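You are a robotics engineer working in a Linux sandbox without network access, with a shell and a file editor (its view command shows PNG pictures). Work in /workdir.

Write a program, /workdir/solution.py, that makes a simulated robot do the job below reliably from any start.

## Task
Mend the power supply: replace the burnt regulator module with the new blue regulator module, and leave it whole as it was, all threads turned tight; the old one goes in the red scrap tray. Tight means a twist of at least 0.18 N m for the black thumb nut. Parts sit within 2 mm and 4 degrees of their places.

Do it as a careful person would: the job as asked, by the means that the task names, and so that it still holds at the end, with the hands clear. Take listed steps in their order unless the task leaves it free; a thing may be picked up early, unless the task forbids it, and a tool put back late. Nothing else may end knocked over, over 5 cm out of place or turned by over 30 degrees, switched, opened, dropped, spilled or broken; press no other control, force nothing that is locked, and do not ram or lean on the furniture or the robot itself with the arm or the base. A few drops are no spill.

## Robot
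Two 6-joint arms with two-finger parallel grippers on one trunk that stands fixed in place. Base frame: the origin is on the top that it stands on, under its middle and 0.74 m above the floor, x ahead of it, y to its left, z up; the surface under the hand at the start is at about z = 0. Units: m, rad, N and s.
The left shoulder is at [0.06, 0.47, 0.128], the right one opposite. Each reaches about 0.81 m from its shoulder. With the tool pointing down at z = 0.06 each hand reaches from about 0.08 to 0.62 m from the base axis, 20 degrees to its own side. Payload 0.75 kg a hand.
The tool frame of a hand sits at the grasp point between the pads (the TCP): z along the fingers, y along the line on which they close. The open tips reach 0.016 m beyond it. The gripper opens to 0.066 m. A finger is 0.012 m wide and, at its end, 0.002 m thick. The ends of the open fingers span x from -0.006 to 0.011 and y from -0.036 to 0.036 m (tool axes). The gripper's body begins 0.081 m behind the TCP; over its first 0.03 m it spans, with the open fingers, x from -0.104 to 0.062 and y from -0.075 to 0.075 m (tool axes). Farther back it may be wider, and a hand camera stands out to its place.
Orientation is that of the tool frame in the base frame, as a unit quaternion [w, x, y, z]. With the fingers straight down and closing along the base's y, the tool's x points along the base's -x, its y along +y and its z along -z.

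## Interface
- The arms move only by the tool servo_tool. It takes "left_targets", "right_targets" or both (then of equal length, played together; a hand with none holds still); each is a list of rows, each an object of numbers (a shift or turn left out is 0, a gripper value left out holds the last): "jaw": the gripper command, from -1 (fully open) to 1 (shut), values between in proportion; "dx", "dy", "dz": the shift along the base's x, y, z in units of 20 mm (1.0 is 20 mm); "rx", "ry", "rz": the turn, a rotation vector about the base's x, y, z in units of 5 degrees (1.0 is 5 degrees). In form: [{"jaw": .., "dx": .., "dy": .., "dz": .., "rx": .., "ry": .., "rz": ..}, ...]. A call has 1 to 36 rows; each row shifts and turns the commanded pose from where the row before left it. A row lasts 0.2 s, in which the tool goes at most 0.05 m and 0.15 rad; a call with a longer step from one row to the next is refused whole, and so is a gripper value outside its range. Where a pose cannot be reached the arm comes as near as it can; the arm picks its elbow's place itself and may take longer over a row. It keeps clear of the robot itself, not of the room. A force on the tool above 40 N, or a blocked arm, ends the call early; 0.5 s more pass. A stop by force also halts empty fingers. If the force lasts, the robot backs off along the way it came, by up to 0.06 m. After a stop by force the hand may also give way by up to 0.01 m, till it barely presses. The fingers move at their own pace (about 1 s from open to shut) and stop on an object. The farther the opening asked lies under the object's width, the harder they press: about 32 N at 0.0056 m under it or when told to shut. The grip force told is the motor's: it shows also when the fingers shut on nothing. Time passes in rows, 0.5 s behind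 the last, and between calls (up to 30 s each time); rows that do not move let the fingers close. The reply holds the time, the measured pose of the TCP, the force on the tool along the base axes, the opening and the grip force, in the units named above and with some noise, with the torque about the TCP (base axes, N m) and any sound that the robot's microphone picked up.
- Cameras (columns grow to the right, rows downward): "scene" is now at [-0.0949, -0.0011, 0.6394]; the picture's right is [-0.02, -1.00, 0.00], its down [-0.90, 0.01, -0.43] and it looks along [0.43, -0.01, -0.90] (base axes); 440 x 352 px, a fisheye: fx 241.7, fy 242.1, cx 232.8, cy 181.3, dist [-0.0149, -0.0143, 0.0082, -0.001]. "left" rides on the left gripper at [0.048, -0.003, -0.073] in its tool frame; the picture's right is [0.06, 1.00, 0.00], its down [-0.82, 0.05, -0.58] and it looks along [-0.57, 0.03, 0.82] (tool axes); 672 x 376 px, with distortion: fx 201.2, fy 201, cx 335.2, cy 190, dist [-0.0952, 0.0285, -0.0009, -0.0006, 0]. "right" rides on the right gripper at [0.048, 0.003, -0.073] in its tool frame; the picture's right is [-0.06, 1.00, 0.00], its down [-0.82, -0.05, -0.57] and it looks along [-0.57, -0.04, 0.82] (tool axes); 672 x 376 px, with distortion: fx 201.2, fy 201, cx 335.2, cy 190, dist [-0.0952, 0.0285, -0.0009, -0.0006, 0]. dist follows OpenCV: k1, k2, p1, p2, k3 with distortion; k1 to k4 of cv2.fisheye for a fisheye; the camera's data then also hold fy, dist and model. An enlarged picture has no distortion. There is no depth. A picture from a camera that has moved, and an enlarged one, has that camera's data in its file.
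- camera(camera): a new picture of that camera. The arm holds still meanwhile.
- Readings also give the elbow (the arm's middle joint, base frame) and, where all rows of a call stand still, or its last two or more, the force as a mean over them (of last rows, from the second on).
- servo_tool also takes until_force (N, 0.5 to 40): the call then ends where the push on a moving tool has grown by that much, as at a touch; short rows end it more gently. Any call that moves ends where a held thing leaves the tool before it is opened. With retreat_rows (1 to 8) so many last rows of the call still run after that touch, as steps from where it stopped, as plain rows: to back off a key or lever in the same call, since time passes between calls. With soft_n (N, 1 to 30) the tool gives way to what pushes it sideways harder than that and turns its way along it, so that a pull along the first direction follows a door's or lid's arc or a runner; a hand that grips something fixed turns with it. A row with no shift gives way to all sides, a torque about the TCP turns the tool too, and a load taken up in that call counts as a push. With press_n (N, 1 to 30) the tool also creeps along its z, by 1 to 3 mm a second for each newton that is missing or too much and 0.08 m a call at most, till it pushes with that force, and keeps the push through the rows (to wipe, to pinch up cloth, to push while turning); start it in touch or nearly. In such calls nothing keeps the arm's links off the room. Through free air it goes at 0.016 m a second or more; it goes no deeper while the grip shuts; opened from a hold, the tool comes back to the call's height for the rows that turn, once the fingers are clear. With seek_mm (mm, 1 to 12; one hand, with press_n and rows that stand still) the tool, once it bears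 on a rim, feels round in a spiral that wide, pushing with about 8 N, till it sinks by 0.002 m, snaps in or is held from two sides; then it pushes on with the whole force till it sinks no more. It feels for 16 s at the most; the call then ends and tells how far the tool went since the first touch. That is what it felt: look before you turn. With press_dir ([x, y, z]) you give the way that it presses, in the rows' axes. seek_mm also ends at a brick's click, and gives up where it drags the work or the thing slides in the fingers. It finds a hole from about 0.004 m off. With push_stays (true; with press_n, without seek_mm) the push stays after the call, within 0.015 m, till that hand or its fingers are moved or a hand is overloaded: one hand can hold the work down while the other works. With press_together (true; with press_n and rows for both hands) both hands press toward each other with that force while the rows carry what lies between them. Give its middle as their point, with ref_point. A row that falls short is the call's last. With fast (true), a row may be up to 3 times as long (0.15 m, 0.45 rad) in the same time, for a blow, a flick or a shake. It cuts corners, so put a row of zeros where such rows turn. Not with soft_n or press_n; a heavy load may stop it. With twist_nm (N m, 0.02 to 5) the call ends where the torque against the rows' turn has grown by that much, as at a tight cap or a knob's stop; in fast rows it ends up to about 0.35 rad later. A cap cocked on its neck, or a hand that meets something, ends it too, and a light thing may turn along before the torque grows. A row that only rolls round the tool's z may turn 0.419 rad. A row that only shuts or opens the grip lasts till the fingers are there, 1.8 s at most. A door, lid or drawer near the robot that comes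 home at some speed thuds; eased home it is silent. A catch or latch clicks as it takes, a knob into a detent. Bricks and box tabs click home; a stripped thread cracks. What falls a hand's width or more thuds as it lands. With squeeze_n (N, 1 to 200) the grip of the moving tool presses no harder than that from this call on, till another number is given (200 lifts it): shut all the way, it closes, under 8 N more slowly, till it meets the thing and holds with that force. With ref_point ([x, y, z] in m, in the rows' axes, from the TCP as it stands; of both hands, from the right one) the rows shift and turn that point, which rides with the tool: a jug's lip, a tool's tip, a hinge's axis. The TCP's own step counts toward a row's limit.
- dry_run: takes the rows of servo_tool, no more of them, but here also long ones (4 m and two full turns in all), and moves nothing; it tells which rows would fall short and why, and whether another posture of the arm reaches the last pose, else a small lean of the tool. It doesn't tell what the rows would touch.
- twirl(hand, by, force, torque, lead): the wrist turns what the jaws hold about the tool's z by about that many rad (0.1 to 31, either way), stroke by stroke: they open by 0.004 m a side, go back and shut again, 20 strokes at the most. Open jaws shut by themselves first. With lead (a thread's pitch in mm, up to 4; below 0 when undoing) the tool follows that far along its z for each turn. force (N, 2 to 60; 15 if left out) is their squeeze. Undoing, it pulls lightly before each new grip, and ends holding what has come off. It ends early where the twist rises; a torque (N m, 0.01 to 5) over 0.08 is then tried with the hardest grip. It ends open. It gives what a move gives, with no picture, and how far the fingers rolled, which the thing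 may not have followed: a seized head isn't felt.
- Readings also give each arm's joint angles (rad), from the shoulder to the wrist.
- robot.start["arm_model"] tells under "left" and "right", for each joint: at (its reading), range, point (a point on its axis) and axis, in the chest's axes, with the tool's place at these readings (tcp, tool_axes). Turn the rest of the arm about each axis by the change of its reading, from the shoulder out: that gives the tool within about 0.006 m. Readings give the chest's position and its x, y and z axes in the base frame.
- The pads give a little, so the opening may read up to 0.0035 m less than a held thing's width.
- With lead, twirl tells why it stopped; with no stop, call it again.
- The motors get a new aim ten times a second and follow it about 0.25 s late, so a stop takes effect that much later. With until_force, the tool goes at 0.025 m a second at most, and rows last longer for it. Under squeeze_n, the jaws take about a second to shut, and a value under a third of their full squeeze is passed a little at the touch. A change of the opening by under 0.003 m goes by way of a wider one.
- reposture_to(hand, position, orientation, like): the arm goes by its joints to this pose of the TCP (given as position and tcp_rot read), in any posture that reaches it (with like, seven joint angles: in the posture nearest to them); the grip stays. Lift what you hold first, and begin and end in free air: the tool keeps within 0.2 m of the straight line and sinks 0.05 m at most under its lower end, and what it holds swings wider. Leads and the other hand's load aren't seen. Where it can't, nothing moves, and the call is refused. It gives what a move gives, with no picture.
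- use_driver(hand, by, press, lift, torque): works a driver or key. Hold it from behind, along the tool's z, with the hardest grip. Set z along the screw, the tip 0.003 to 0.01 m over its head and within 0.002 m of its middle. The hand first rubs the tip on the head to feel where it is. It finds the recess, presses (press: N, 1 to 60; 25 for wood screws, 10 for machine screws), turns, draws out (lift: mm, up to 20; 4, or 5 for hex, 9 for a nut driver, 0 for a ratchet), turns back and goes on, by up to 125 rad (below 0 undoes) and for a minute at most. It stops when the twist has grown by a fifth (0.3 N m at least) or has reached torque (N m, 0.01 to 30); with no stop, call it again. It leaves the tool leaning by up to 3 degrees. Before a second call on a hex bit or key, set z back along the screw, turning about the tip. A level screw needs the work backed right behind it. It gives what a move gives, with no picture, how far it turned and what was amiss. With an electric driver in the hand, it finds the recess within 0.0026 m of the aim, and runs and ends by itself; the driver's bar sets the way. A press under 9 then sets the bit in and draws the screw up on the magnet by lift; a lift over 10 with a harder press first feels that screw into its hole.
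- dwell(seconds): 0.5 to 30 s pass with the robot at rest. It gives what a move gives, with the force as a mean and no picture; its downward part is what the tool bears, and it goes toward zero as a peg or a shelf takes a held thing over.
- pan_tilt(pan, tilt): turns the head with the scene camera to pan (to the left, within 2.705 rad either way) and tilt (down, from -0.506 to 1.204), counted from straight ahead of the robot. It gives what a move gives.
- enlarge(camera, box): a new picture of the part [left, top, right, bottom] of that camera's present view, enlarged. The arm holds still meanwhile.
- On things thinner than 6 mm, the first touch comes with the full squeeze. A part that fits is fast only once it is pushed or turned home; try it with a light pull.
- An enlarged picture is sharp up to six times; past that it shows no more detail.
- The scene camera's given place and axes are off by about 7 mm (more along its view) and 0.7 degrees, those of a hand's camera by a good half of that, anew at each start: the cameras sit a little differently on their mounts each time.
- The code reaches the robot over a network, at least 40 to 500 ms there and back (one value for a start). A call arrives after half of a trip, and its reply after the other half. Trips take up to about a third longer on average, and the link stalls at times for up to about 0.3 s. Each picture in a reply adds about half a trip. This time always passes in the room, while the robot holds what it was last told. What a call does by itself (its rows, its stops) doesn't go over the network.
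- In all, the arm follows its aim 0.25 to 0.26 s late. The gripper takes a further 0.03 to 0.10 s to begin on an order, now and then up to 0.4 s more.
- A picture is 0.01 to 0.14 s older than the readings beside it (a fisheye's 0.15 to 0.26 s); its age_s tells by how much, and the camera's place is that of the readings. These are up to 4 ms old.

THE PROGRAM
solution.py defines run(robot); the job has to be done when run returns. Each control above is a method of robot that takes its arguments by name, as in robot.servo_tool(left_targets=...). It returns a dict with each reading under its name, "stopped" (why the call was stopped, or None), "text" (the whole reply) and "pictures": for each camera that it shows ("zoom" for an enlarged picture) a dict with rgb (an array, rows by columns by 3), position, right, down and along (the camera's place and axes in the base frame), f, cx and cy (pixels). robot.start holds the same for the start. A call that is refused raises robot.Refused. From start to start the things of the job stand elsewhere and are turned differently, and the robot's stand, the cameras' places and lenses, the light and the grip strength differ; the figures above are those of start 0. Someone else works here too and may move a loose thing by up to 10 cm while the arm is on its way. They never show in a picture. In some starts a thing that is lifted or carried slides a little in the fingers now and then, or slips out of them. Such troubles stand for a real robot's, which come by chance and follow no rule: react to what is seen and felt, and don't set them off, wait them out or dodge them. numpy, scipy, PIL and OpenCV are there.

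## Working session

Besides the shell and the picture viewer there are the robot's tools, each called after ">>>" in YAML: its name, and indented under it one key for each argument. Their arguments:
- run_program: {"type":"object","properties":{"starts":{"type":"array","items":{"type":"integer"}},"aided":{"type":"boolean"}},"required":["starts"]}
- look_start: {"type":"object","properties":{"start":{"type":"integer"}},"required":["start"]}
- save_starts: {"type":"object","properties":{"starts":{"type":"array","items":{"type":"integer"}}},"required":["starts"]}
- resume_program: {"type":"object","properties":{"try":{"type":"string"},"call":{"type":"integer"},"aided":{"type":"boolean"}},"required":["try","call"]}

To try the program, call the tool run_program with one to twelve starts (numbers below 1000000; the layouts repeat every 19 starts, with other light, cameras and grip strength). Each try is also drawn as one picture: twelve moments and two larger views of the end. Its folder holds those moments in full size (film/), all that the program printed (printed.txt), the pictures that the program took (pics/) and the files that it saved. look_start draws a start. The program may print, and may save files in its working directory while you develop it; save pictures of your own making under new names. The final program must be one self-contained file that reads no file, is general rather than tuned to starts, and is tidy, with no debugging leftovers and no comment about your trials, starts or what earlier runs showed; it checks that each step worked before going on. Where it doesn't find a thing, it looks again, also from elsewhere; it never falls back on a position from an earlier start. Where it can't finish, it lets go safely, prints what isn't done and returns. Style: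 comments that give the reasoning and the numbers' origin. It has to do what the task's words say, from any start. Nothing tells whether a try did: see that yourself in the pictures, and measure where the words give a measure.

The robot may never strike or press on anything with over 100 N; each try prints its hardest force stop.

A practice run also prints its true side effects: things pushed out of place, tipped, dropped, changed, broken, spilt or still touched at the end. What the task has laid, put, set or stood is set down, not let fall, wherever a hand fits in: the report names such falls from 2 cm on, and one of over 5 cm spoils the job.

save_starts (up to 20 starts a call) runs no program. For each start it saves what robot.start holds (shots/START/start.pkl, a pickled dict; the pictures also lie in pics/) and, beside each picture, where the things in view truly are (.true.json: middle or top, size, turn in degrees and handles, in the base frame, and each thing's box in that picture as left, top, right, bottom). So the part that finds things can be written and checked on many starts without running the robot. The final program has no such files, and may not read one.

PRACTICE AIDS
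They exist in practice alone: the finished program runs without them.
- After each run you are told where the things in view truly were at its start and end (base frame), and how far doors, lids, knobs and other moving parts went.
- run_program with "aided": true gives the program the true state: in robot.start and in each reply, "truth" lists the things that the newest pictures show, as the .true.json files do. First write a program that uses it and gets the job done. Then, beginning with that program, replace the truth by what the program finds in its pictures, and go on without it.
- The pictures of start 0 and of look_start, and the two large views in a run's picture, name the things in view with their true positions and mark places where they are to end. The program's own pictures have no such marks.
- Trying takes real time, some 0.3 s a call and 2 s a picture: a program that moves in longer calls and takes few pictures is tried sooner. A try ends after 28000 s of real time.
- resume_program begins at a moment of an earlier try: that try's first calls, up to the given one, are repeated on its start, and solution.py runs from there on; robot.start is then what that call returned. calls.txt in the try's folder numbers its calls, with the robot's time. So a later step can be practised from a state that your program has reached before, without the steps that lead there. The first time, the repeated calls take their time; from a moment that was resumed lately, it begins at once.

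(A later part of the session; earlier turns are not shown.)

>>> run_program:
  starts: [100,101,102,103,104,105]

```text
start 100: the program ran to its end; ended at 1445 s after 922 calls; force stops 0; side effects: none; picture: runs/061_start100/film.png
truly, at the start (base frame, m): power supply chassis middle [0.395, 0.104, 0.042], turned -59.0 degrees; power supply cover middle [0.395, 0.104, 0.053], turned -59.0 degrees; blue regulator module middle [0.309, 0.339, 0.01], turned 57.0 degrees; black thumb nut middle [0.365, 0.154, 0.079], turned -59.0 degrees; black thumb nut middle [0.425, 0.055, 0.079], turned -59.0 degrees; red scrap tray top [0.191, 0.153, 0.004], turned -142.0 degrees; serial card middle [0.298, -0.127, 0.044], turned -90.0 degrees; video card middle [0.266, -0.127, 0.044], turned -90.0 degrees; processor card middle [0.33, -0.127, 0.044], turned -90.0 degrees; memory card middle [0.234, -0.127, 0.044], turned -90.0 degrees; sound card middle [0.362, -0.127, 0.044], turned -90.0 degrees; program card middle [0.394, -0.127, 0.044], turned -90.0 degrees; pink card holder middle [0.315, -0.127, 0.018], turned -90.0 degrees; spacer sleeve middle [0.452, -0.077, 0.046], turned 90.0 degrees; spacer sleeve middle [0.452, -0.123, 0.046], turned 90.0 degrees; green blade fuse middle [0.452, -0.171, 0.024], turned -90.0 degrees
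truly, at the end (base frame, m): power supply chassis middle [0.381, 0.115, 0.042], turned -61.0 degrees; power supply cover middle [0.381, 0.115, 0.053], turned -61.0 degrees; blue regulator module middle [0.399, 0.093, 0.042], turned -61.0 degrees; black thumb nut middle [0.353, 0.166, 0.079], turned 89.0 degrees; black thumb nut middle [0.409, 0.064, 0.079], turned 24.0 degrees; burnt regulator module middle [0.199, 0.147, 0.022], turned -130.0 degrees; red scrap tray top [0.191, 0.153, 0.004], turned -142.0 degrees; pink module holder middle [0.285, 0.266, 0.011], turned -90.0 degrees; red scrap tray middle [0.191, 0.153, 0.014], turned 38.0 degrees; holding bar middle [0.34, -0.422, 0.018], turned -90.0 degrees; pink bar rest middle [0.34, -0.422, 0.007], turned -90.0 degrees; power supply leaflet middle [0.623, 0.186, 0.133], turned -90.0 degrees; spacer sleeve middle [0.452, -0.077, 0.046], turned 90.0 degrees; serial card middle [0.298, -0.127, 0.044], turned -90.0 degrees; processor card middle [0.33, -0.127, 0.044], turned -90.0 degrees; video card middle [0.266, -0.127, 0.044], turned -90.0 degrees
a thumb nut is tightened to 0.33 N m
a thumb nut is tightened to 0.34 N m
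The power supply is mended.

start 101: the program ran to its end; ended at 1400 s after 934 calls; force stops 0; side effects: none; picture: runs/061_start101/film.png
truly, at the start (base frame, m): power supply chassis middle [0.261, 0.032, 0.042], turned -92.0 degrees; power supply cover middle [0.261, 0.032, 0.053], turned -92.0 degrees; blue regulator module middle [0.27, 0.183, 0.01], turned 144.0 degrees; black thumb nut middle [0.263, 0.09, 0.079], turned -92.0 degrees; black thumb nut middle [0.26, -0.026, 0.079], turned -92.0 degrees; red scrap tray top [0.389, 0.247, 0.004], turned 19.0 degrees; serial card middle [0.298, -0.127, 0.044], turned -90.0 degrees; video card middle [0.266, -0.127, 0.044], turned -90.0 degrees; processor card middle [0.33, -0.127, 0.044], turned -90.0 degrees; memory card middle [0.234, -0.127, 0.044], turned -90.0 degrees; sound card middle [0.362, -0.127, 0.044], turned -90.0 degrees; program card middle [0.394, -0.127, 0.044], turned -90.0 degrees; pink card holder middle [0.315, -0.127, 0.018], turned -90.0 degrees; spacer sleeve middle [0.452, -0.078, 0.046], turned 90.0 degrees; spacer sleeve middle [0.452, -0.124, 0.046], turned 90.0 degrees; green blade fuse middle [0.452, -0.172, 0.024], turned -90.0 degrees
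truly, at the end (base frame, m): power supply chassis middle [0.252, 0.046, 0.042], turned -95.0 degrees; power supply cover middle [0.252, 0.046, 0.053], turned -95.0 degrees; blue regulator module middle [0.254, 0.018, 0.041], turned -95.0 degrees; black thumb nut middle [0.257, 0.104, 0.079], turned 39.0 degrees; black thumb nut middle [0.247, -0.012, 0.079], turned 35.0 degrees; burnt regulator module middle [0.417, 0.247, 0.014], turned -161.0 degrees; red scrap tray top [0.39, 0.247, 0.004], turned 19.0 degrees; pink module holder middle [0.285, 0.265, 0.011], turned -90.0 degrees; red scrap tray middle [0.39, 0.247, 0.014], turned -161.0 degrees; holding bar middle [0.34, -0.423, 0.018], turned -90.0 degrees; pink bar rest middle [0.34, -0.423, 0.007], turned -90.0 degrees; power supply leaflet middle [0.568, 0.278, 0.133], turned -91.0 degrees; spacer sleeve middle [0.452, -0.078, 0.046], turned 90.0 degrees; video card middle [0.266, -0.127, 0.044], turned -90.0 degrees; serial card middle [0.298, -0.127, 0.044], turned -90.0 degrees; processor card middle [0.33, -0.127, 0.044], turned -90.0 degrees
looking for the new module again
a thumb nut is tightened to 0.28 N m
a thumb nut is tightened to 0.34 N m
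The power supply is mended.

start 102: the program ran to its end; ended at 1180 s after 758 calls; force stops 0; side effects: none; picture: runs/061_start102/film.png
truly, at the start (base frame, m): power supply chassis middle [0.206, 0.076, 0.042], turned -94.0 degrees; power supply cover middle [0.206, 0.076, 0.053], turned -94.0 degrees; blue regulator module middle [0.244, 0.376, 0.01], turned 157.0 degrees; black thumb nut middle [0.211, 0.134, 0.079], turned -94.0 degrees; black thumb nut middle [0.202, 0.018, 0.079], turned -94.0 degrees; red scrap tray top [0.389, 0.232, 0.004], turned 10.0 degrees; holding bar middle [0.29, -0.423, 0.018], turned -90.0 degrees; pink bar rest middle [0.29, -0.423, 0.007], turned -90.0 degrees; pink module holder middle [0.235, 0.265, 0.011], turned -90.0 degrees; computer leaflet middle [0.564, -0.298, 0.133], turned -90.0 degrees; red scrap tray middle [0.389, 0.232, 0.014], turned -170.0 degrees; green blade fuse middle [0.402, -0.172, 0.024], turned -90.0 degrees; power supply leaflet middle [0.599, 0.202, 0.133], turned -91.0 degrees; program card middle [0.344, -0.127, 0.044], turned -90.0 degrees; spacer sleeve middle [0.402, -0.124, 0.046], turned 90.0 degrees; sound card middle [0.312, -0.127, 0.044], turned -90.0 degrees
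truly, at the end (base frame, m): power supply chassis middle [0.202, 0.09, 0.042], turned -96.0 degrees; power supply cover middle [0.203, 0.09, 0.053], turned -96.0 degrees; blue regulator module middle [0.205, 0.062, 0.041], turned -96.0 degrees; black thumb nut middle [0.208, 0.148, 0.079], turned 35.0 degrees; black thumb nut middle [0.197, 0.032, 0.079], turned 39.0 degrees; burnt regulator module middle [0.388, 0.228, 0.022], turned -152.0 degrees; red scrap tray top [0.389, 0.232, 0.004], turned 10.0 degrees; red scrap tray middle [0.389, 0.232, 0.014], turned -170.0 degrees; pink module holder middle [0.235, 0.265, 0.011], turned -90.0 degrees; holding bar middle [0.29, -0.423, 0.018], turned -90.0 degrees; pink bar rest middle [0.29, -0.423, 0.007], turned -90.0 degrees; power supply leaflet middle [0.599, 0.202, 0.133], turned -91.0 degrees; spacer sleeve middle [0.402, -0.078, 0.046], turned 90.0 degrees; computer leaflet middle [0.564, -0.298, 0.133], turned -90.0 degrees; processor card middle [0.28, -0.127, 0.044], turned -90.0 degrees; serial card middle [0.248, -0.127, 0.044], turned -90.0 degrees
a thumb nut is tightened to 0.32 N m
a thumb nut is tightened to 0.35 N m
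The power supply is mended.

start 103: the program ran to its end; ended at 1364 s after 780 calls; force stops 0; side effects: none; picture: runs/061_start103/film.png
truly, at the start (base frame, m): power supply chassis middle [0.324, 0.06, 0.042], turned -80.0 degrees; power supply cover middle [0.324, 0.06, 0.053], turned -80.0 degrees; blue regulator module middle [0.199, 0.243, 0.01], turned -176.0 degrees; black thumb nut middle [0.314, 0.117, 0.079], turned -80.0 degrees; black thumb nut middle [0.333, 0.003, 0.079], turned -80.0 degrees; red scrap tray top [0.4, 0.259, 0.004], turned 128.0 degrees; holding bar middle [0.34, -0.423, 0.018], turned -90.0 degrees; pink bar rest middle [0.34, -0.423, 0.007], turned -90.0 degrees; red scrap tray middle [0.4, 0.259, 0.014], turned -52.0 degrees; pink module holder middle [0.285, 0.265, 0.011], turned -90.0 degrees; computer leaflet middle [0.614, -0.298, 0.133], turned -90.0 degrees; power supply leaflet middle [0.638, 0.165, 0.133], turned -99.0 degrees; green blade fuse middle [0.452, -0.172, 0.024], turned -90.0 degrees; program card middle [0.394, -0.127, 0.044], turned -90.0 degrees; sound card middle [0.362, -0.127, 0.044], turned -90.0 degrees; processor card middle [0.33, -0.127, 0.044], turned -90.0 degrees
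truly, at the end (base frame, m): power supply chassis middle [0.319, 0.066, 0.042], turned -81.0 degrees; power supply cover middle [0.32, 0.067, 0.053], turned -81.0 degrees; black thumb nut middle [0.31, 0.124, 0.079], turned 52.0 degrees; black thumb nut middle [0.329, 0.009, 0.079], turned 24.0 degrees; burnt regulator module middle [0.414, 0.261, 0.014], turned -55.0 degrees; red scrap tray top [0.4, 0.259, 0.004], turned 128.0 degrees; pink module holder middle [0.285, 0.265, 0.011], turned -90.0 degrees; red scrap tray middle [0.4, 0.259, 0.014], turned -52.0 degrees; holding bar middle [0.34, -0.423, 0.018], turned -90.0 degrees; pink bar rest middle [0.34, -0.423, 0.007], turned -90.0 degrees; spacer sleeve middle [0.452, -0.078, 0.046], turned 90.0 degrees; power supply leaflet middle [0.638, 0.165, 0.133], turned -99.0 degrees; serial card middle [0.298, -0.127, 0.044], turned -90.0 degrees; processor card middle [0.33, -0.127, 0.044], turned -90.0 degrees; video card middle [0.266, -0.127, 0.044], turned -90.0 degrees; sound card middle [0.362, -0.127, 0.044], turned -90.0 degrees
a thumb nut is tightened to 0.33 N m
a thumb nut is tightened to 0.31 N m
The power supply is mended.

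start 104: the program ran to its end; ended at 1416 s after 861 calls; force stops 0; side effects: none; picture: runs/061_start104/film.png
truly, at the start (base frame, m): power supply chassis middle [0.273, 0.078, 0.042], turned -121.0 degrees; power supply cover middle [0.273, 0.078, 0.053], turned -121.0 degrees; blue regulator module middle [0.288, 0.362, 0.01], turned 128.0 degrees; black thumb nut middle [0.303, 0.128, 0.079], turned -121.0 degrees; black thumb nut middle [0.244, 0.028, 0.079], turned -121.0 degrees; red scrap tray top [0.398, 0.317, 0.004], turned 78.0 degrees; holding bar middle [0.34, -0.423, 0.018], turned -90.0 degrees; pink bar rest middle [0.34, -0.423, 0.007], turned -90.0 degrees; computer leaflet middle [0.614, -0.298, 0.133], turned -90.0 degrees; pink module holder middle [0.285, 0.265, 0.011], turned -90.0 degrees; red scrap tray middle [0.398, 0.317, 0.014], turned -102.0 degrees; green blade fuse middle [0.452, -0.172, 0.024], turned -90.0 degrees; program card middle [0.394, -0.127, 0.044], turned -90.0 degrees; sound card middle [0.362, -0.127, 0.044], turned -90.0 degrees; processor card middle [0.33, -0.127, 0.044], turned -90.0 degrees; spacer sleeve middle [0.452, -0.124, 0.046], turned 90.0 degrees
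truly, at the end (base frame, m): power supply chassis middle [0.271, 0.084, 0.042], turned -122.0 degrees; power supply cover middle [0.271, 0.084, 0.053], turned -122.0 degrees; blue regulator module middle [0.261, 0.058, 0.041], turned -122.0 degrees; black thumb nut middle [0.302, 0.133, 0.079], turned -40.0 degrees; black thumb nut middle [0.24, 0.035, 0.079], turned -6.0 degrees; burnt regulator module middle [0.398, 0.315, 0.022], turned -131.0 degrees; red scrap tray top [0.399, 0.317, 0.004], turned 78.0 degrees; pink module holder middle [0.285, 0.265, 0.011], turned -90.0 degrees; red scrap tray middle [0.399, 0.317, 0.014], turned -102.0 degrees; holding bar middle [0.34, -0.423, 0.018], turned -90.0 degrees; pink bar rest middle [0.34, -0.423, 0.007], turned -90.0 degrees; spacer sleeve middle [0.452, -0.078, 0.046], turned 90.0 degrees; power supply leaflet middle [0.649, 0.195, 0.133], turned -91.0 degrees; serial card middle [0.298, -0.127, 0.044], turned -90.0 degrees; processor card middle [0.33, -0.127, 0.044], turned -90.0 degrees; video card middle [0.266, -0.127, 0.044], turned -90.0 degrees
trouble: the new module is not where it was
looking for the new module again
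a thumb nut is tightened to 0.33 N m
a thumb nut is tightened to 0.32 N m
The power supply is mended.

start 105: the program ran to its end; ended at 1558 s after 854 calls; force stops 0; side effects: none; picture: runs/061_start105/film.png
truly, at the start (base frame, m): power supply chassis middle [0.202, 0.102, 0.042], turned -54.0 degrees; power supply cover middle [0.202, 0.102, 0.053], turned -54.0 degrees; blue regulator module middle [0.409, 0.232, 0.01], turned 0.0 degrees; black thumb nut middle [0.168, 0.149, 0.079], turned -54.0 degrees; black thumb nut middle [0.235, 0.055, 0.079], turned -54.0 degrees; red scrap tray top [0.417, 0.105, 0.004], turned -78.0 degrees; holding bar middle [0.34, -0.423, 0.018], turned -90.0 degrees; pink bar rest middle [0.34, -0.423, 0.007], turned -90.0 degrees; computer leaflet middle [0.614, -0.298, 0.133], turned -90.0 degrees; pink module holder middle [0.408, 0.287, 0.011], turned -105.0 degrees; green blade fuse middle [0.452, -0.172, 0.024], turned -90.0 degrees; program card middle [0.394, -0.127, 0.044], turned -90.0 degrees; sound card middle [0.362, -0.127, 0.044], turned -90.0 degrees; processor card middle [0.33, -0.127, 0.044], turned -90.0 degrees; spacer sleeve middle [0.452, -0.124, 0.046], turned 90.0 degrees; serial card middle [0.298, -0.127, 0.044], turned -90.0 degrees
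truly, at the end (base frame, m): power supply chassis middle [0.202, 0.102, 0.042], turned -53.0 degrees; power supply cover middle [0.202, 0.103, 0.053], turned -53.0 degrees; blue regulator module middle [0.223, 0.084, 0.042], turned -53.0 degrees; black thumb nut middle [0.167, 0.149, 0.079], turned 13.0 degrees; black thumb nut middle [0.237, 0.056, 0.079], turned 63.0 degrees; burnt regulator module middle [0.409, 0.087, 0.022], turned 158.0 degrees; red scrap tray top [0.417, 0.104, 0.004], turned -78.0 degrees; pink module holder middle [0.408, 0.287, 0.011], turned -105.0 degrees; red scrap tray middle [0.417, 0.104, 0.014], turned 102.0 degrees; holding bar middle [0.34, -0.423, 0.018], turned -90.0 degrees; pink bar rest middle [0.34, -0.423, 0.007], turned -90.0 degrees; power supply leaflet middle [0.63, 0.242, 0.133], turned -79.0 degrees; spacer sleeve middle [0.452, -0.078, 0.046], turned 90.0 degrees; video card middle [0.266, -0.127, 0.044], turned -90.0 degrees; serial card middle [0.298, -0.127, 0.044], turned -90.0 degrees; memory card middle [0.234, -0.127, 0.044], turned -90.0 degrees
a thumb nut is tightened to 0.30 N m
a thumb nut is tightened to 0.30 N m
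The power supply is mended.
```

View /workdir/runs/061_start103/film.png

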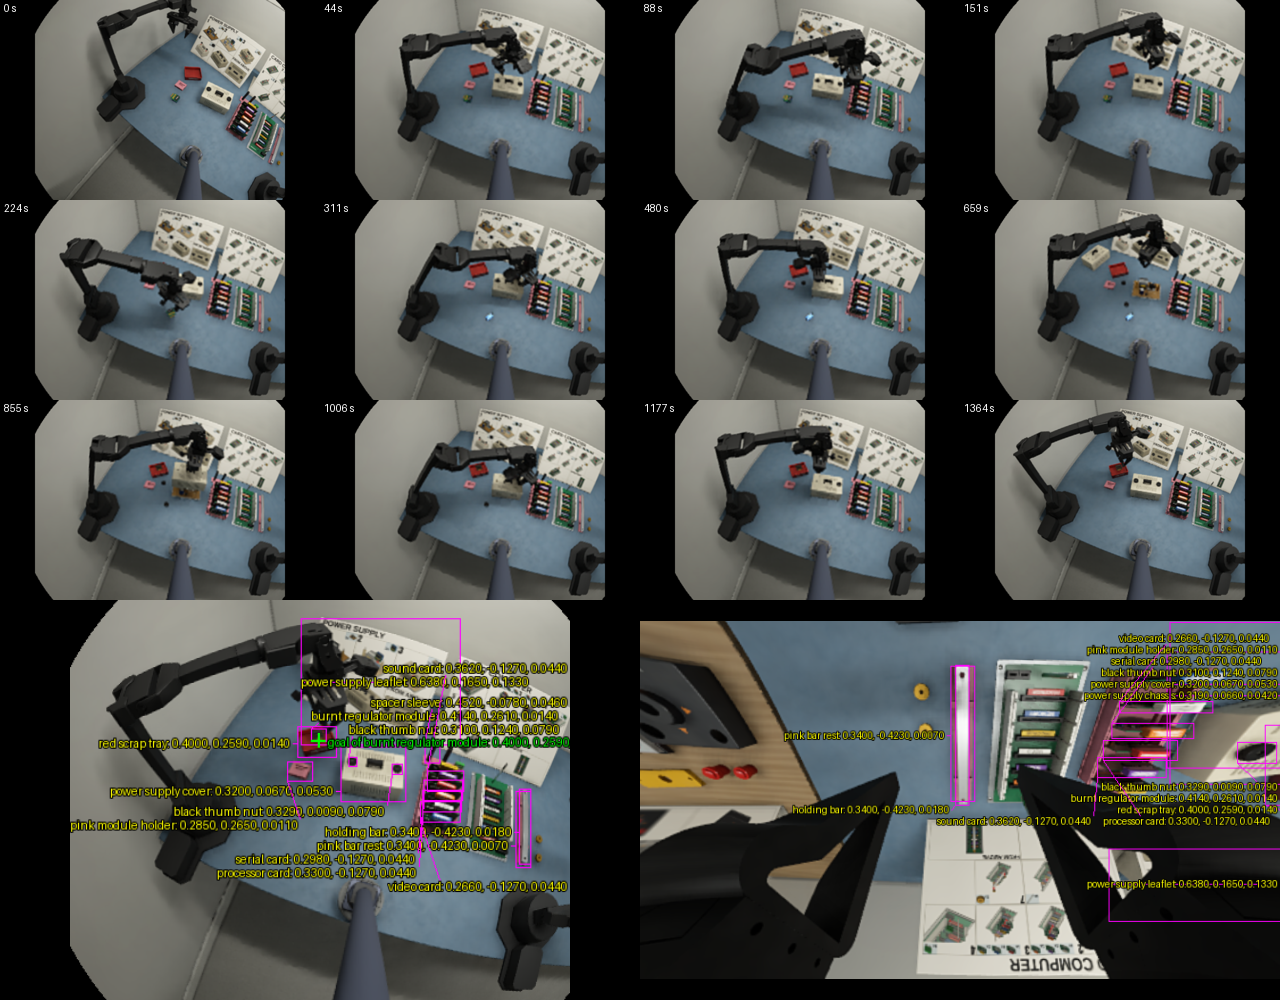

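```bash
cd /workdir; cp solution.py data/solution_061.py; ls runs/061_start103 | head -20; ls runs/061_start103/pics | wc -l; cat runs/061_start103/printed.txt | tail; grep -n -i "snap\|click" runs/061_start103/calls.txt | head
```

```text
calls.txt
film
film.png
pics
printed.txt
solution.py
248
a thumb nut is tightened to 0.33 N m
a thumb nut is tightened to 0.31 N m
The power supply is mended.
```

```bash
cd /workdir; awk '{ if ($0 ~ /enlarge|camera/) print }' runs/061_start103/calls.txt | awk 'NR%1==0' | sed -n 1,400p | awk -F'[ :]+' '{print}' | grep -E " (7[4-9][0-9]|8[0-3][0-9])(\.[0-9]+)? ?s" | head -30; head -3 runs/061_start103/calls.txt; ls runs/061_start103/pics | sed -n 150,200p | tr '\n' ' '
```

```text
422 743.7 s enlarge
433 759.1 s enlarge
437 771.1 s enlarge
439 772.6 s enlarge
442 775.6 s enlarge
444 777.1 s enlarge
447 780.1 s enlarge
474 813.0 s enlarge
476 814.5 s enlarge
480 822.4 s enlarge
483 829.2 s enlarge
487 837.0 s enlarge
1 0.9 s reposture_to
2 3.1 s servo_tool
3 4.1 s reposture_to
442_zoom.png 455_zoom.json 455_zoom.png 457_zoom.json 457_zoom.png 460_zoom.json 460_zoom.png 464_zoom.json 464_zoom.png 468_zoom.json 468_zoom.png 479_zoom.json 479_zoom.png 484_zoom.json 484_zoom.png 486_zoom.json 486_zoom.png 489_zoom.json 489_zoom.png 491_zoom.json 491_zoom.png 494_zoom.json 494_zoom.png 522_zoom.json 522_zoom.png 524_zoom.json 524_zoom.png 528_zoom.json 528_zoom.png 531_zoom.json 531_zoom.png 535_zoom.json 535_zoom.png 542_zoom.json 542_zoom.png 545_zoom.json 545_zoom.png 579_zoom.json 579_zoom.png 599_zoom.json 599_zoom.png 602_zoom.json 602_zoom.png 606_zoom.json 606_zoom.png 616_zoom.json 616_zoom.png 620_zoom.json 620_zoom.png 623_zoom.json 623_zoom.png 
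```

>>> run_program:
  starts: [106,107,108,109,110,111]

```text
start 106: the program ran to its end; ended at 1293 s after 767 calls; force stops 0; side effects: none; picture: runs/062_start106/film.png
truly, at the start (base frame, m): power supply chassis middle [0.41, 0.056, 0.042], turned -95.0 degrees; power supply cover middle [0.41, 0.056, 0.053], turned -95.0 degrees; blue regulator module middle [0.308, 0.19, 0.01], turned -17.0 degrees; black thumb nut middle [0.414, 0.114, 0.079], turned -95.0 degrees; black thumb nut middle [0.405, -0.002, 0.079], turned -95.0 degrees; red scrap tray top [0.413, 0.236, 0.004], turned 9.0 degrees; sound card middle [0.362, -0.127, 0.044], turned -90.0 degrees; processor card middle [0.33, -0.127, 0.044], turned -90.0 degrees; program card middle [0.394, -0.127, 0.044], turned -90.0 degrees; serial card middle [0.298, -0.127, 0.044], turned -90.0 degrees; video card middle [0.266, -0.127, 0.044], turned -90.0 degrees; spacer sleeve middle [0.452, -0.078, 0.046], turned 90.0 degrees; spacer sleeve middle [0.452, -0.124, 0.046], turned 90.0 degrees; memory card middle [0.234, -0.127, 0.044], turned -90.0 degrees; pink card holder middle [0.315, -0.127, 0.018], turned -90.0 degrees; green blade fuse middle [0.452, -0.172, 0.024], turned -90.0 degrees
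truly, at the end (base frame, m): power supply chassis middle [0.394, 0.068, 0.042], turned -103.0 degrees; power supply cover middle [0.395, 0.069, 0.053], turned -103.0 degrees; blue regulator module middle [0.393, 0.041, 0.041], turned -102.0 degrees; black thumb nut middle [0.426, 0.38, 0.007], turned -122.0 degrees; black thumb nut middle [0.245, 0.142, 0.007], turned -127.0 degrees; burnt regulator module middle [0.408, 0.235, 0.022], turned 104.0 degrees; red scrap tray top [0.415, 0.235, 0.004], turned 9.0 degrees; pink module holder middle [0.285, 0.265, 0.011], turned -90.0 degrees; red scrap tray middle [0.415, 0.235, 0.014], turned -171.0 degrees; holding bar middle [0.34, -0.423, 0.018], turned -90.0 degrees; pink bar rest middle [0.34, -0.423, 0.007], turned -90.0 degrees; power supply leaflet middle [0.618, 0.268, 0.133], turned -86.0 degrees; spacer sleeve middle [0.452, -0.078, 0.046], turned 90.0 degrees; video card middle [0.266, -0.127, 0.044], turned -90.0 degrees; serial card middle [0.298, -0.127, 0.044], turned -90.0 degrees; processor card middle [0.33, -0.127, 0.044], turned -90.0 degrees
trouble: the fingers did not get round a thumb nut
trouble: a pose on the way is out of reach
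trouble: a pose on the way is out of reach
trouble: a pose on the way is out of reach
trouble: a pose on the way is out of reach
trouble: a pose on the way is out of reach
trouble: a pose on the way is out of reach
Not done: fasten the first nut; fasten the second nut; put the supply back in its place

start 107: the program ran to its end; ended at 1319 s after 808 calls; force stops 0; side effects: none; picture: runs/062_start107/film.png
truly, at the start (base frame, m): power supply chassis middle [0.315, 0.053, 0.042], turned -137.0 degrees; power supply cover middle [0.315, 0.053, 0.053], turned -137.0 degrees; blue regulator module middle [0.143, 0.302, 0.01], turned -143.0 degrees; black thumb nut middle [0.358, 0.092, 0.079], turned -137.0 degrees; black thumb nut middle [0.273, 0.013, 0.079], turned -137.0 degrees; red scrap tray top [0.407, 0.221, 0.004], turned 81.0 degrees; serial card middle [0.298, -0.127, 0.044], turned -90.0 degrees; video card middle [0.266, -0.127, 0.044], turned -90.0 degrees; processor card middle [0.33, -0.127, 0.044], turned -90.0 degrees; memory card middle [0.234, -0.127, 0.044], turned -90.0 degrees; sound card middle [0.362, -0.127, 0.044], turned -90.0 degrees; program card middle [0.394, -0.127, 0.044], turned -90.0 degrees; pink card holder middle [0.315, -0.127, 0.018], turned -90.0 degrees; spacer sleeve middle [0.452, -0.078, 0.046], turned 90.0 degrees; spacer sleeve middle [0.452, -0.124, 0.046], turned 90.0 degrees; green blade fuse middle [0.452, -0.172, 0.024], turned -90.0 degrees
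truly, at the end (base frame, m): power supply chassis middle [0.31, 0.062, 0.042], turned -136.0 degrees; power supply cover middle [0.31, 0.062, 0.053], turned -136.0 degrees; black thumb nut middle [0.351, 0.102, 0.079], turned -36.0 degrees; black thumb nut middle [0.268, 0.022, 0.079], turned -3.0 degrees; burnt regulator module middle [0.415, 0.232, 0.014], turned -45.0 degrees; red scrap tray top [0.408, 0.222, 0.004], turned 81.0 degrees; pink module holder middle [0.285, 0.265, 0.011], turned -90.0 degrees; red scrap tray middle [0.408, 0.222, 0.014], turned -99.0 degrees; holding bar middle [0.34, -0.423, 0.018], turned -90.0 degrees; pink bar rest middle [0.34, -0.423, 0.007], turned -90.0 degrees; power supply leaflet middle [0.613, 0.218, 0.133], turned -102.0 degrees; spacer sleeve middle [0.452, -0.078, 0.046], turned 90.0 degrees; video card middle [0.266, -0.127, 0.044], turned -90.0 degrees; serial card middle [0.298, -0.127, 0.044], turned -90.0 degrees; memory card middle [0.234, -0.127, 0.044], turned -90.0 degrees; processor card middle [0.33, -0.127, 0.044], turned -90.0 degrees
a thumb nut is tightened to 0.34 N m
a thumb nut is tightened to 0.33 N m
The power supply is mended.

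start 108: the program ran to its end; ended at 1628 s after 832 calls; force stops 0; side effects: none; picture: runs/062_start108/film.png
truly, at the start (base frame, m): power supply chassis middle [0.327, 0.061, 0.042], turned -88.0 degrees; power supply cover middle [0.327, 0.061, 0.053], turned -88.0 degrees; blue regulator module middle [0.15, 0.204, 0.01], turned -133.0 degrees; black thumb nut middle [0.325, 0.119, 0.079], turned -88.0 degrees; black thumb nut middle [0.329, 0.003, 0.079], turned -88.0 degrees; red scrap tray top [0.412, 0.215, 0.004], turned 97.0 degrees; serial card middle [0.298, -0.127, 0.044], turned -90.0 degrees; video card middle [0.266, -0.127, 0.044], turned -90.0 degrees; processor card middle [0.33, -0.127, 0.044], turned -90.0 degrees; memory card middle [0.234, -0.127, 0.044], turned -90.0 degrees; sound card middle [0.362, -0.127, 0.044], turned -90.0 degrees; program card middle [0.394, -0.127, 0.044], turned -90.0 degrees; power supply leaflet middle [0.594, 0.274, 0.133], turned -92.0 degrees; pink card holder middle [0.315, -0.127, 0.018], turned -90.0 degrees; spacer sleeve middle [0.452, -0.078, 0.046], turned 90.0 degrees; spacer sleeve middle [0.452, -0.124, 0.046], turned 90.0 degrees
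truly, at the end (base frame, m): power supply chassis middle [0.316, 0.073, 0.042], turned -90.0 degrees; power supply cover middle [0.316, 0.073, 0.053], turned -90.0 degrees; black thumb nut middle [0.316, 0.131, 0.079], turned 22.0 degrees; black thumb nut middle [0.315, 0.015, 0.079], turned -37.0 degrees; burnt regulator module middle [0.409, 0.222, 0.022], turned 22.0 degrees; red scrap tray top [0.413, 0.214, 0.004], turned 97.0 degrees; pink module holder middle [0.285, 0.265, 0.011], turned -90.0 degrees; red scrap tray middle [0.413, 0.214, 0.014], turned -83.0 degrees; holding bar middle [0.34, -0.423, 0.018], turned -90.0 degrees; pink bar rest middle [0.34, -0.423, 0.007], turned -90.0 degrees; power supply leaflet middle [0.594, 0.274, 0.133], turned -92.0 degrees; spacer sleeve middle [0.452, -0.078, 0.046], turned 90.0 degrees; video card middle [0.266, -0.127, 0.044], turned -90.0 degrees; serial card middle [0.298, -0.127, 0.044], turned -90.0 degrees; memory card middle [0.234, -0.127, 0.044], turned -90.0 degrees; processor card middle [0.33, -0.127, 0.044], turned -90.0 degrees
a thumb nut is tightened to 0.32 N m
trouble: the grip on a thumb nut failed
looking for a thumb nut again
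a thumb nut is tightened to 0.36 N m
The power supply is mended.

start 109: the program ran to its end; ended at 1462 s after 792 calls; force stops 0; side effects: none; picture: runs/062_start109/film.png
truly, at the start (base frame, m): power supply chassis middle [0.246, 0.155, 0.042], turned -84.0 degrees; power supply cover middle [0.246, 0.155, 0.053], turned -84.0 degrees; blue regulator module middle [0.397, 0.144, 0.01], turned 145.0 degrees; black thumb nut middle [0.241, 0.212, 0.079], turned -84.0 degrees; black thumb nut middle [0.252, 0.097, 0.079], turned -84.0 degrees; red scrap tray top [0.352, 0.368, 0.004], turned 129.0 degrees; holding bar middle [0.29, -0.323, 0.018], turned -90.0 degrees; pink bar rest middle [0.29, -0.323, 0.007], turned -90.0 degrees; red scrap tray middle [0.352, 0.368, 0.014], turned -51.0 degrees; power supply leaflet middle [0.583, 0.319, 0.133], turned -98.0 degrees; pink module holder middle [0.235, 0.365, 0.011], turned -90.0 degrees; computer leaflet middle [0.564, -0.198, 0.133], turned -90.0 degrees; green blade fuse middle [0.402, -0.072, 0.024], turned -90.0 degrees; spacer sleeve middle [0.402, 0.022, 0.046], turned 90.0 degrees
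truly, at the end (base frame, m): power supply chassis middle [0.243, 0.159, 0.042], turned -84.0 degrees; power supply cover middle [0.243, 0.159, 0.053], turned -84.0 degrees; blue regulator module middle [0.251, 0.132, 0.042], turned -84.0 degrees; black thumb nut middle [0.237, 0.217, 0.079], turned 43.0 degrees; black thumb nut middle [0.248, 0.102, 0.079], turned 16.0 degrees; burnt regulator module middle [0.355, 0.345, 0.014], turned 43.0 degrees; red scrap tray top [0.352, 0.368, 0.004], turned 129.0 degrees; spacer sleeve middle [0.402, 0.022, 0.046], turned 90.0 degrees; red scrap tray middle [0.352, 0.368, 0.014], turned -51.0 degrees; holding bar middle [0.29, -0.323, 0.018], turned -90.0 degrees; pink module holder middle [0.235, 0.365, 0.011], turned -90.0 degrees; pink bar rest middle [0.29, -0.323, 0.007], turned -90.0 degrees; sound card middle [0.312, -0.027, 0.044], turned -90.0 degrees; program card middle [0.344, -0.027, 0.044], turned -90.0 degrees; processor card middle [0.28, -0.027, 0.044], turned -90.0 degrees; serial card middle [0.248, -0.027, 0.044], turned -90.0 degrees
a thumb nut is tightened to 0.26 N m
a thumb nut is tightened to 0.31 N m
The power supply is mended.

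start 110: the program ran to its end; ended at 1355 s after 879 calls; force stops 0; side effects: none; picture: runs/062_start110/film.png
truly, at the start (base frame, m): power supply chassis middle [0.29, 0.037, 0.042], turned -88.0 degrees; power supply cover middle [0.29, 0.037, 0.053], turned -88.0 degrees; blue regulator module middle [0.437, 0.025, 0.01], turned 91.0 degrees; black thumb nut middle [0.288, 0.095, 0.079], turned -88.0 degrees; black thumb nut middle [0.292, -0.021, 0.079], turned -88.0 degrees; red scrap tray top [0.419, 0.23, 0.004], turned -84.0 degrees; sound card middle [0.362, -0.127, 0.044], turned -90.0 degrees; processor card middle [0.33, -0.127, 0.044], turned -90.0 degrees; program card middle [0.394, -0.127, 0.044], turned -90.0 degrees; serial card middle [0.298, -0.127, 0.044], turned -90.0 degrees; spacer sleeve middle [0.452, -0.078, 0.046], turned 90.0 degrees; video card middle [0.266, -0.127, 0.044], turned -90.0 degrees; spacer sleeve middle [0.452, -0.124, 0.046], turned 90.0 degrees; memory card middle [0.234, -0.127, 0.044], turned -90.0 degrees; pink card holder middle [0.315, -0.127, 0.018], turned -90.0 degrees; pink module holder middle [0.285, 0.265, 0.011], turned -90.0 degrees
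truly, at the end (base frame, m): power supply chassis middle [0.282, 0.046, 0.042], turned -90.0 degrees; power supply cover middle [0.282, 0.045, 0.053], turned -90.0 degrees; blue regulator module middle [0.287, 0.018, 0.042], turned -90.0 degrees; black thumb nut middle [0.282, 0.104, 0.079], turned 56.0 degrees; black thumb nut middle [0.282, -0.012, 0.079], turned 9.0 degrees; burnt regulator module middle [0.423, 0.22, 0.022], turned -149.0 degrees; red scrap tray top [0.419, 0.23, 0.004], turned -84.0 degrees; pink module holder middle [0.285, 0.265, 0.011], turned -90.0 degrees; red scrap tray middle [0.419, 0.23, 0.014], turned 96.0 degrees; holding bar middle [0.34, -0.423, 0.018], turned -90.0 degrees; pink bar rest middle [0.34, -0.423, 0.007], turned -90.0 degrees; power supply leaflet middle [0.623, 0.209, 0.133], turned -86.0 degrees; spacer sleeve middle [0.452, -0.078, 0.046], turned 90.0 degrees; serial card middle [0.298, -0.127, 0.044], turned -90.0 degrees; video card middle [0.266, -0.127, 0.044], turned -90.0 degrees; processor card middle [0.33, -0.127, 0.044], turned -90.0 degrees
looking for the new module again
a thumb nut is tightened to 0.37 N m
a thumb nut is tightened to 0.38 N m
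The power supply is mended.

start 111: the program ran to its end; ended at 1244 s after 764 calls; force stops 0; side effects: none; picture: runs/062_start111/film.png
truly, at the start (base frame, m): power supply chassis middle [0.211, 0.09, 0.042], turned -105.0 degrees; power supply cover middle [0.211, 0.09, 0.053], turned -105.0 degrees; blue regulator module middle [0.363, 0.157, 0.01], turned -150.0 degrees; black thumb nut middle [0.227, 0.146, 0.079], turned -105.0 degrees; black thumb nut middle [0.196, 0.034, 0.079], turned -105.0 degrees; red scrap tray top [0.381, 0.288, 0.004], turned 103.0 degrees; holding bar middle [0.29, -0.423, 0.018], turned -90.0 degrees; pink bar rest middle [0.29, -0.423, 0.007], turned -90.0 degrees; computer leaflet middle [0.564, -0.298, 0.133], turned -90.0 degrees; red scrap tray middle [0.381, 0.288, 0.014], turned -77.0 degrees; green blade fuse middle [0.402, -0.172, 0.024], turned -90.0 degrees; power supply leaflet middle [0.577, 0.258, 0.133], turned -87.0 degrees; pink module holder middle [0.235, 0.265, 0.011], turned -90.0 degrees; program card middle [0.344, -0.127, 0.044], turned -90.0 degrees; spacer sleeve middle [0.402, -0.124, 0.046], turned 90.0 degrees; sound card middle [0.312, -0.127, 0.044], turned -90.0 degrees
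truly, at the end (base frame, m): power supply chassis middle [0.203, 0.103, 0.042], turned -108.0 degrees; power supply cover middle [0.203, 0.103, 0.053], turned -109.0 degrees; blue regulator module middle [0.199, 0.076, 0.041], turned -109.0 degrees; black thumb nut middle [0.221, 0.158, 0.079], turned 5.0 degrees; black thumb nut middle [0.184, 0.048, 0.079], turned 5.0 degrees; burnt regulator module middle [0.386, 0.277, 0.022], turned -158.0 degrees; red scrap tray top [0.381, 0.288, 0.004], turned 103.0 degrees; pink module holder middle [0.235, 0.265, 0.011], turned -90.0 degrees; red scrap tray middle [0.381, 0.288, 0.014], turned -77.0 degrees; holding bar middle [0.29, -0.423, 0.018], turned -90.0 degrees; pink bar rest middle [0.29, -0.423, 0.007], turned -90.0 degrees; power supply leaflet middle [0.577, 0.258, 0.133], turned -87.0 degrees; spacer sleeve middle [0.402, -0.078, 0.046], turned 90.0 degrees; computer leaflet middle [0.564, -0.298, 0.133], turned -90.0 degrees; sound card middle [0.312, -0.127, 0.044], turned -90.0 degrees; processor card middle [0.28, -0.127, 0.044], turned -90.0 degrees
a thumb nut is tightened to 0.32 N m
a thumb nut is tightened to 0.28 N m
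The power supply is mended.
```

View /workdir/runs/062_start106/film.png

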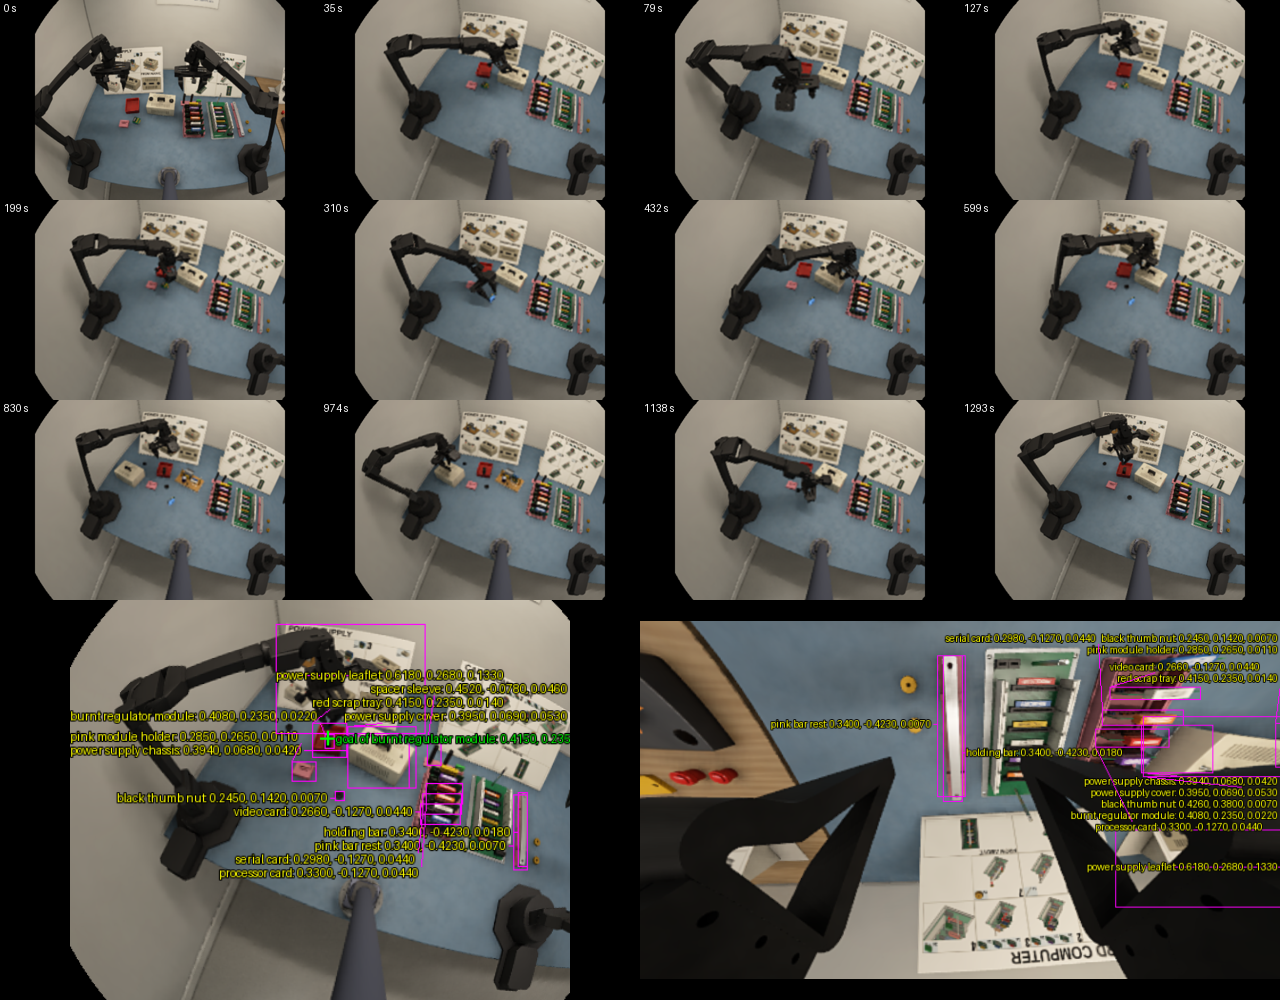

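```bash
cd /workdir; tail -75 runs/062_start106/calls.txt | tr '\n' ';'; ls runs/062_start106/pics | tail -24 | tr '\n' ' '; sed -n '/def best_grip/,/def regard/p' src/f_hand.py; sed -n '/def swing_to/,/def head_view/p' src/f_hand.py
```

```text
693 1177.6 s servo_tool;694 1178.7 s servo_tool;695 1179.0 s enlarge;696 1182.3 s servo_tool;697 1183.4 s servo_tool;698 1183.7 s enlarge;699 1185.2 s servo_tool;700 1185.5 s enlarge;701 1188.4 s servo_tool;702 1189.4 s servo_tool;703 1189.7 s enlarge;704 1191.1 s servo_tool;705 1191.5 s enlarge;706 1199.3 s servo_tool;707 1200.4 s servo_tool;708 1200.7 s enlarge;709 1202.5 s servo_tool;710 1203.9 s servo_tool;711 1205.2 s servo_tool;712 1206.4 s servo_tool;713 1207.7 s servo_tool;714 1208.9 s servo_tool;715 1210.2 s servo_tool;716 1211.5 s servo_tool;717 1213.7 s servo_tool;718 1215.9 s servo_tool;719 1217.6 s servo_tool;720 1218.6 s servo_tool;721 1218.9 s enlarge;722 1221.2 s servo_tool;723 1223.1 s servo_tool;724 1224.2 s servo_tool;725 1224.5 s enlarge;726 1226.3 s servo_tool;727 1227.8 s servo_tool;728 1229.2 s servo_tool;729 1230.6 s servo_tool;730 1232.1 s servo_tool;731 1233.5 s servo_tool;732 1235.3 s servo_tool;733 1236.4 s servo_tool;734 1238.0 s servo_tool;735 1240.3 s servo_tool;736 1241.3 s servo_tool;737 1241.7 s enlarge;738 1249.4 s servo_tool;739 1250.5 s servo_tool;740 1250.8 s enlarge;741 1254.0 s servo_tool;742 1255.0 s servo_tool;743 1255.4 s enlarge;744 1256.8 s servo_tool;745 1257.1 s enlarge;746 1260.0 s servo_tool;747 1261.0 s servo_tool;748 1261.3 s enlarge;749 1262.8 s servo_tool;750 1263.1 s enlarge;751 1270.8 s servo_tool;752 1271.8 s servo_tool;753 1272.2 s enlarge;754 1274.1 s servo_tool;755 1275.3 s servo_tool;756 1276.5 s servo_tool;757 1277.7 s servo_tool;758 1279.1 s servo_tool;759 1280.3 s servo_tool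;760 1281.6 s servo_tool;761 1282.8 s servo_tool;762 1284.1 s servo_tool;763 1285.3 s servo_tool;764 1286.5 s servo_tool;765 1287.8 s servo_tool;766 1290.0 s servo_tool;767 1293.1 s servo_tool;757_zoom.json 757_zoom.png 759_zoom.json 759_zoom.png 763_zoom.json 763_zoom.png 776_zoom.json 776_zoom.png 780_zoom.json 780_zoom.png 792_zoom.json 792_zoom.png 795_zoom.json 795_zoom.png 798_zoom.json 798_zoom.png 800_zoom.json 800_zoom.png 803_zoom.json 803_zoom.png 806_zoom.json 806_zoom.png 809_zoom.json 809_zoom.png     def best_grip(self, thing, grips, space=None, need=5 * MM):
        """The first of some grips that has ample room, or the roomiest that has what is needed; None if none has."""
        space, best, most = space or self.space(thing), None, need
        for grip in grips:
            room = self.room_for(space, thing.pose @ grip.pose, grip.opening)
            if room > most + (2 * MM if best else 0):
                best, most = grip, room
            if most > 0.012:
                break
        return best

    def reach_for(self, thing, grip, landmark=None):
        """Bring the open fingers round a thing, after a last look at it or at what it is mounted on."""
        self.arm.jaws(grip.opening)
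        self.travel(thing.pose @ grip.pose @ shift(z=-BACK))
        self.confirm(landmark or thing)
        goal = thing.pose @ grip.pose
        self.move(goal @ shift(z=-0.02), 0.006)
        self.arm.trim(goal @ shift(z=-0.02), goal[:3, 2], 0.4 * MM, 14)
        aim = goal
        for _ in range(3):  # friction in the shoulder may hold the hand up by a few millimetres
            self.move(aim, 0.005, free=False)
            short = gap(self.arm.pose, goal)[2]
            log('at', mmdeg(gap(goal, self.arm.pose)))  #D
            if abs(short) < 1.5 * MM or self.arm.load > 6:
                break
            aim = shift(z=np.clip(short, -3 * MM, 3 * MM)) @ aim
        if norm(gap(goal, self.arm.pose)[:3]) > 5 * MM:
            raise Trouble(f"the fingers did not get round {thing.name}")

    def grasp(self, thing, grip):
        arm = self.arm
        arm.play(arm.relax())
        arm.jaws(0, squeeze_n=grip.squeeze)
        log('grasp', thing.name, arm.opening, arm.grip_force)  #D
        if abs(arm.opening + MM - grip.width) > 3 * MM:  # the pads give by about a millimetre
            arm.jaws(grip.opening)
            raise Trouble(f"the grip on {thing.name} failed")
        in_hand = inverse(arm.pose) @ thing.pose
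        self.in_hand = shift(y=-place(in_hand @ grip.pose, PAD)[1]) @ in_hand  # the fingers centre it
        self.held, self.grip, thing.fallen = thing, grip, False
        self.empty_bias, self.views = arm.bias.copy(), []  # the survey's pictures are out of date now

    def take(self, thing, grip, height=0.025):
        self.reach_for(thing, grip)
        self.grasp(thing, grip)
        self.lift(height)

    def lift(self, height):
        self.held.mount = None
        self.move(shift(z=height) @ self.arm.pose, 0.005)

    def check_hold(self):
        """The fingers close on nothing when a thing has slipped out."""
        thing = self.held
        if thing and self.arm.opening < self.grip.width - 6 * MM:
            self.held, self.arm.bias = None, self.empty_bias
            self.arm.jaws(self.grip.opening)
            if thing.mount is None:
                thing.pose, thing.fallen = None, True
            raise Trouble(f"{thing.name} slipped out of the fingers")

    def regard(self):
    def swing_to(self, goal):
        """Swing to a pose high above the things, for which no map is needed; False if out of reach."""
        joints = self.arm.posture(goal)
        if joints is None or self.arm.chain.links(joints)[1][2, 1] > ELBOW_LIMIT:
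            return False
        self.go(self.arm.swing(joints))
        self.arm.play([STILL])
        return True

    def check(self, stopped):
        self.check_hold()
        if stopped:
            raise Trouble(f"the hand was stopped: {stopped}")

    def go(self, path, **options):
        self.check(self.arm.follow(path, **options))

    def move(self, goal, stride=0.01, **options):
        self.go(self.arm.line(goal, stride), **options)

    # ---- finding

    def head_view(self, points=None):
```

```bash
cd /workdir; cat mk.sh; ./mk.sh 19 none; wc -l solution.py; sed -n '/def fasten/,/^    def [a-eg-z]/p' src/g_job.py; grep -n "out of reach" src/[a-w]_*.py
```

```text
#!/bin/bash
# mk.sh LAST [resume state file] [extra files]: debug build
cd /workdir; L=$1; R=$2; shift; shift
echo "LAST=$L; RESUME='/workdir/$R'" > /tmp/cfg.py
./build.sh src/x_dbg.py src/x_run.py /tmp/cfg.py "$@"
2436 solution.py
    def fasten_nut(self, nut, stud):
        if nut.mount is None:
            self.start_nut(nut, stud)
        else:
            self.reach_for_nut(nut, NUT_GRIP)
        for _ in range(14):
            rise = self.regrip_nut(nut, -STROKE)
            self.grasp(nut, NUT_GRIP)
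            # A stop by twist swings the wrist back a little, so it only tells that the nut is down.
            if self.arm.roll_to(STROKE, 0.16, twist_nm=0.1) and rise < THREAD / 2 and self.tighten(nut):
                self.locate(self.cover)
                return
        self.let_go(nut.pose)
        self.undo_nut(nut)
        raise Trouble("a thumb nut does not run down its stud")

    def tighten(self, nut):
src/d_arm.py:92:            if reply["stopped"] or "out of reach" in reply["text"]:
src/d_arm.py:145:                raise Trouble("a pose on the way is out of reach")
src/f_hand.py:91:        """The hand's clearance at a pose and on the way in along its fingers; below 0 if out of reach."""
src/f_hand.py:113:        """The straight path from a posture up to a height and on to the side; None if that is out of reach."""
src/f_hand.py:164:        """Swing to a pose high above the things, for which no map is needed; False if out of reach."""
src/g_job.py:473:            raise Trouble("the cover's handle is out of reach")
src/g_job.py:507:                raise Trouble("the burnt module is out of reach")
src/g_job.py:586:                raise Trouble("the cover's handle is out of reach")
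```

>>> run_program:
  starts: [106]
  aided: true

```text
start 106: the program ran to its end; ended at 1528 s after 858 calls; force stops 0; side effects: none; picture: runs/063_start106/film.png
truly, at the start (base frame, m): power supply chassis middle [0.41, 0.056, 0.042], turned -95.0 degrees; power supply cover middle [0.41, 0.056, 0.053], turned -95.0 degrees; blue regulator module middle [0.308, 0.19, 0.01], turned -17.0 degrees; black thumb nut middle [0.414, 0.114, 0.079], turned -95.0 degrees; black thumb nut middle [0.405, -0.002, 0.079], turned -95.0 degrees; red scrap tray top [0.413, 0.236, 0.004], turned 9.0 degrees; sound card middle [0.362, -0.127, 0.044], turned -90.0 degrees; processor card middle [0.33, -0.127, 0.044], turned -90.0 degrees; program card middle [0.394, -0.127, 0.044], turned -90.0 degrees; serial card middle [0.298, -0.127, 0.044], turned -90.0 degrees; video card middle [0.266, -0.127, 0.044], turned -90.0 degrees; spacer sleeve middle [0.452, -0.078, 0.046], turned 90.0 degrees; spacer sleeve middle [0.452, -0.124, 0.046], turned 90.0 degrees; memory card middle [0.234, -0.127, 0.044], turned -90.0 degrees; pink card holder middle [0.315, -0.127, 0.018], turned -90.0 degrees; green blade fuse middle [0.452, -0.172, 0.024], turned -90.0 degrees
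truly, at the end (base frame, m): power supply chassis middle [0.407, 0.058, 0.042], turned -94.0 degrees; power supply cover middle [0.408, 0.058, 0.053], turned -94.0 degrees; blue regulator module middle [0.41, 0.03, 0.042], turned -94.0 degrees; black thumb nut middle [0.412, 0.116, 0.079], turned -19.0 degrees; black thumb nut middle [0.403, 0.0, 0.079], turned -3.0 degrees; burnt regulator module middle [0.4, 0.229, 0.022], turned 97.0 degrees; red scrap tray top [0.415, 0.236, 0.004], turned 9.0 degrees; pink module holder middle [0.285, 0.265, 0.011], turned -90.0 degrees; red scrap tray middle [0.415, 0.236, 0.014], turned -171.0 degrees; holding bar middle [0.34, -0.423, 0.018], turned -90.0 degrees; pink bar rest middle [0.34, -0.423, 0.007], turned -90.0 degrees; power supply leaflet middle [0.618, 0.268, 0.133], turned -86.0 degrees; spacer sleeve middle [0.452, -0.078, 0.046], turned 90.0 degrees; video card middle [0.266, -0.127, 0.044], turned -90.0 degrees; serial card middle [0.298, -0.127, 0.044], turned -90.0 degrees; memory card middle [0.234, -0.127, 0.044], turned -90.0 degrees
a thumb nut is tightened to 0.35 N m
a thumb nut is tightened to 0.31 N m
```

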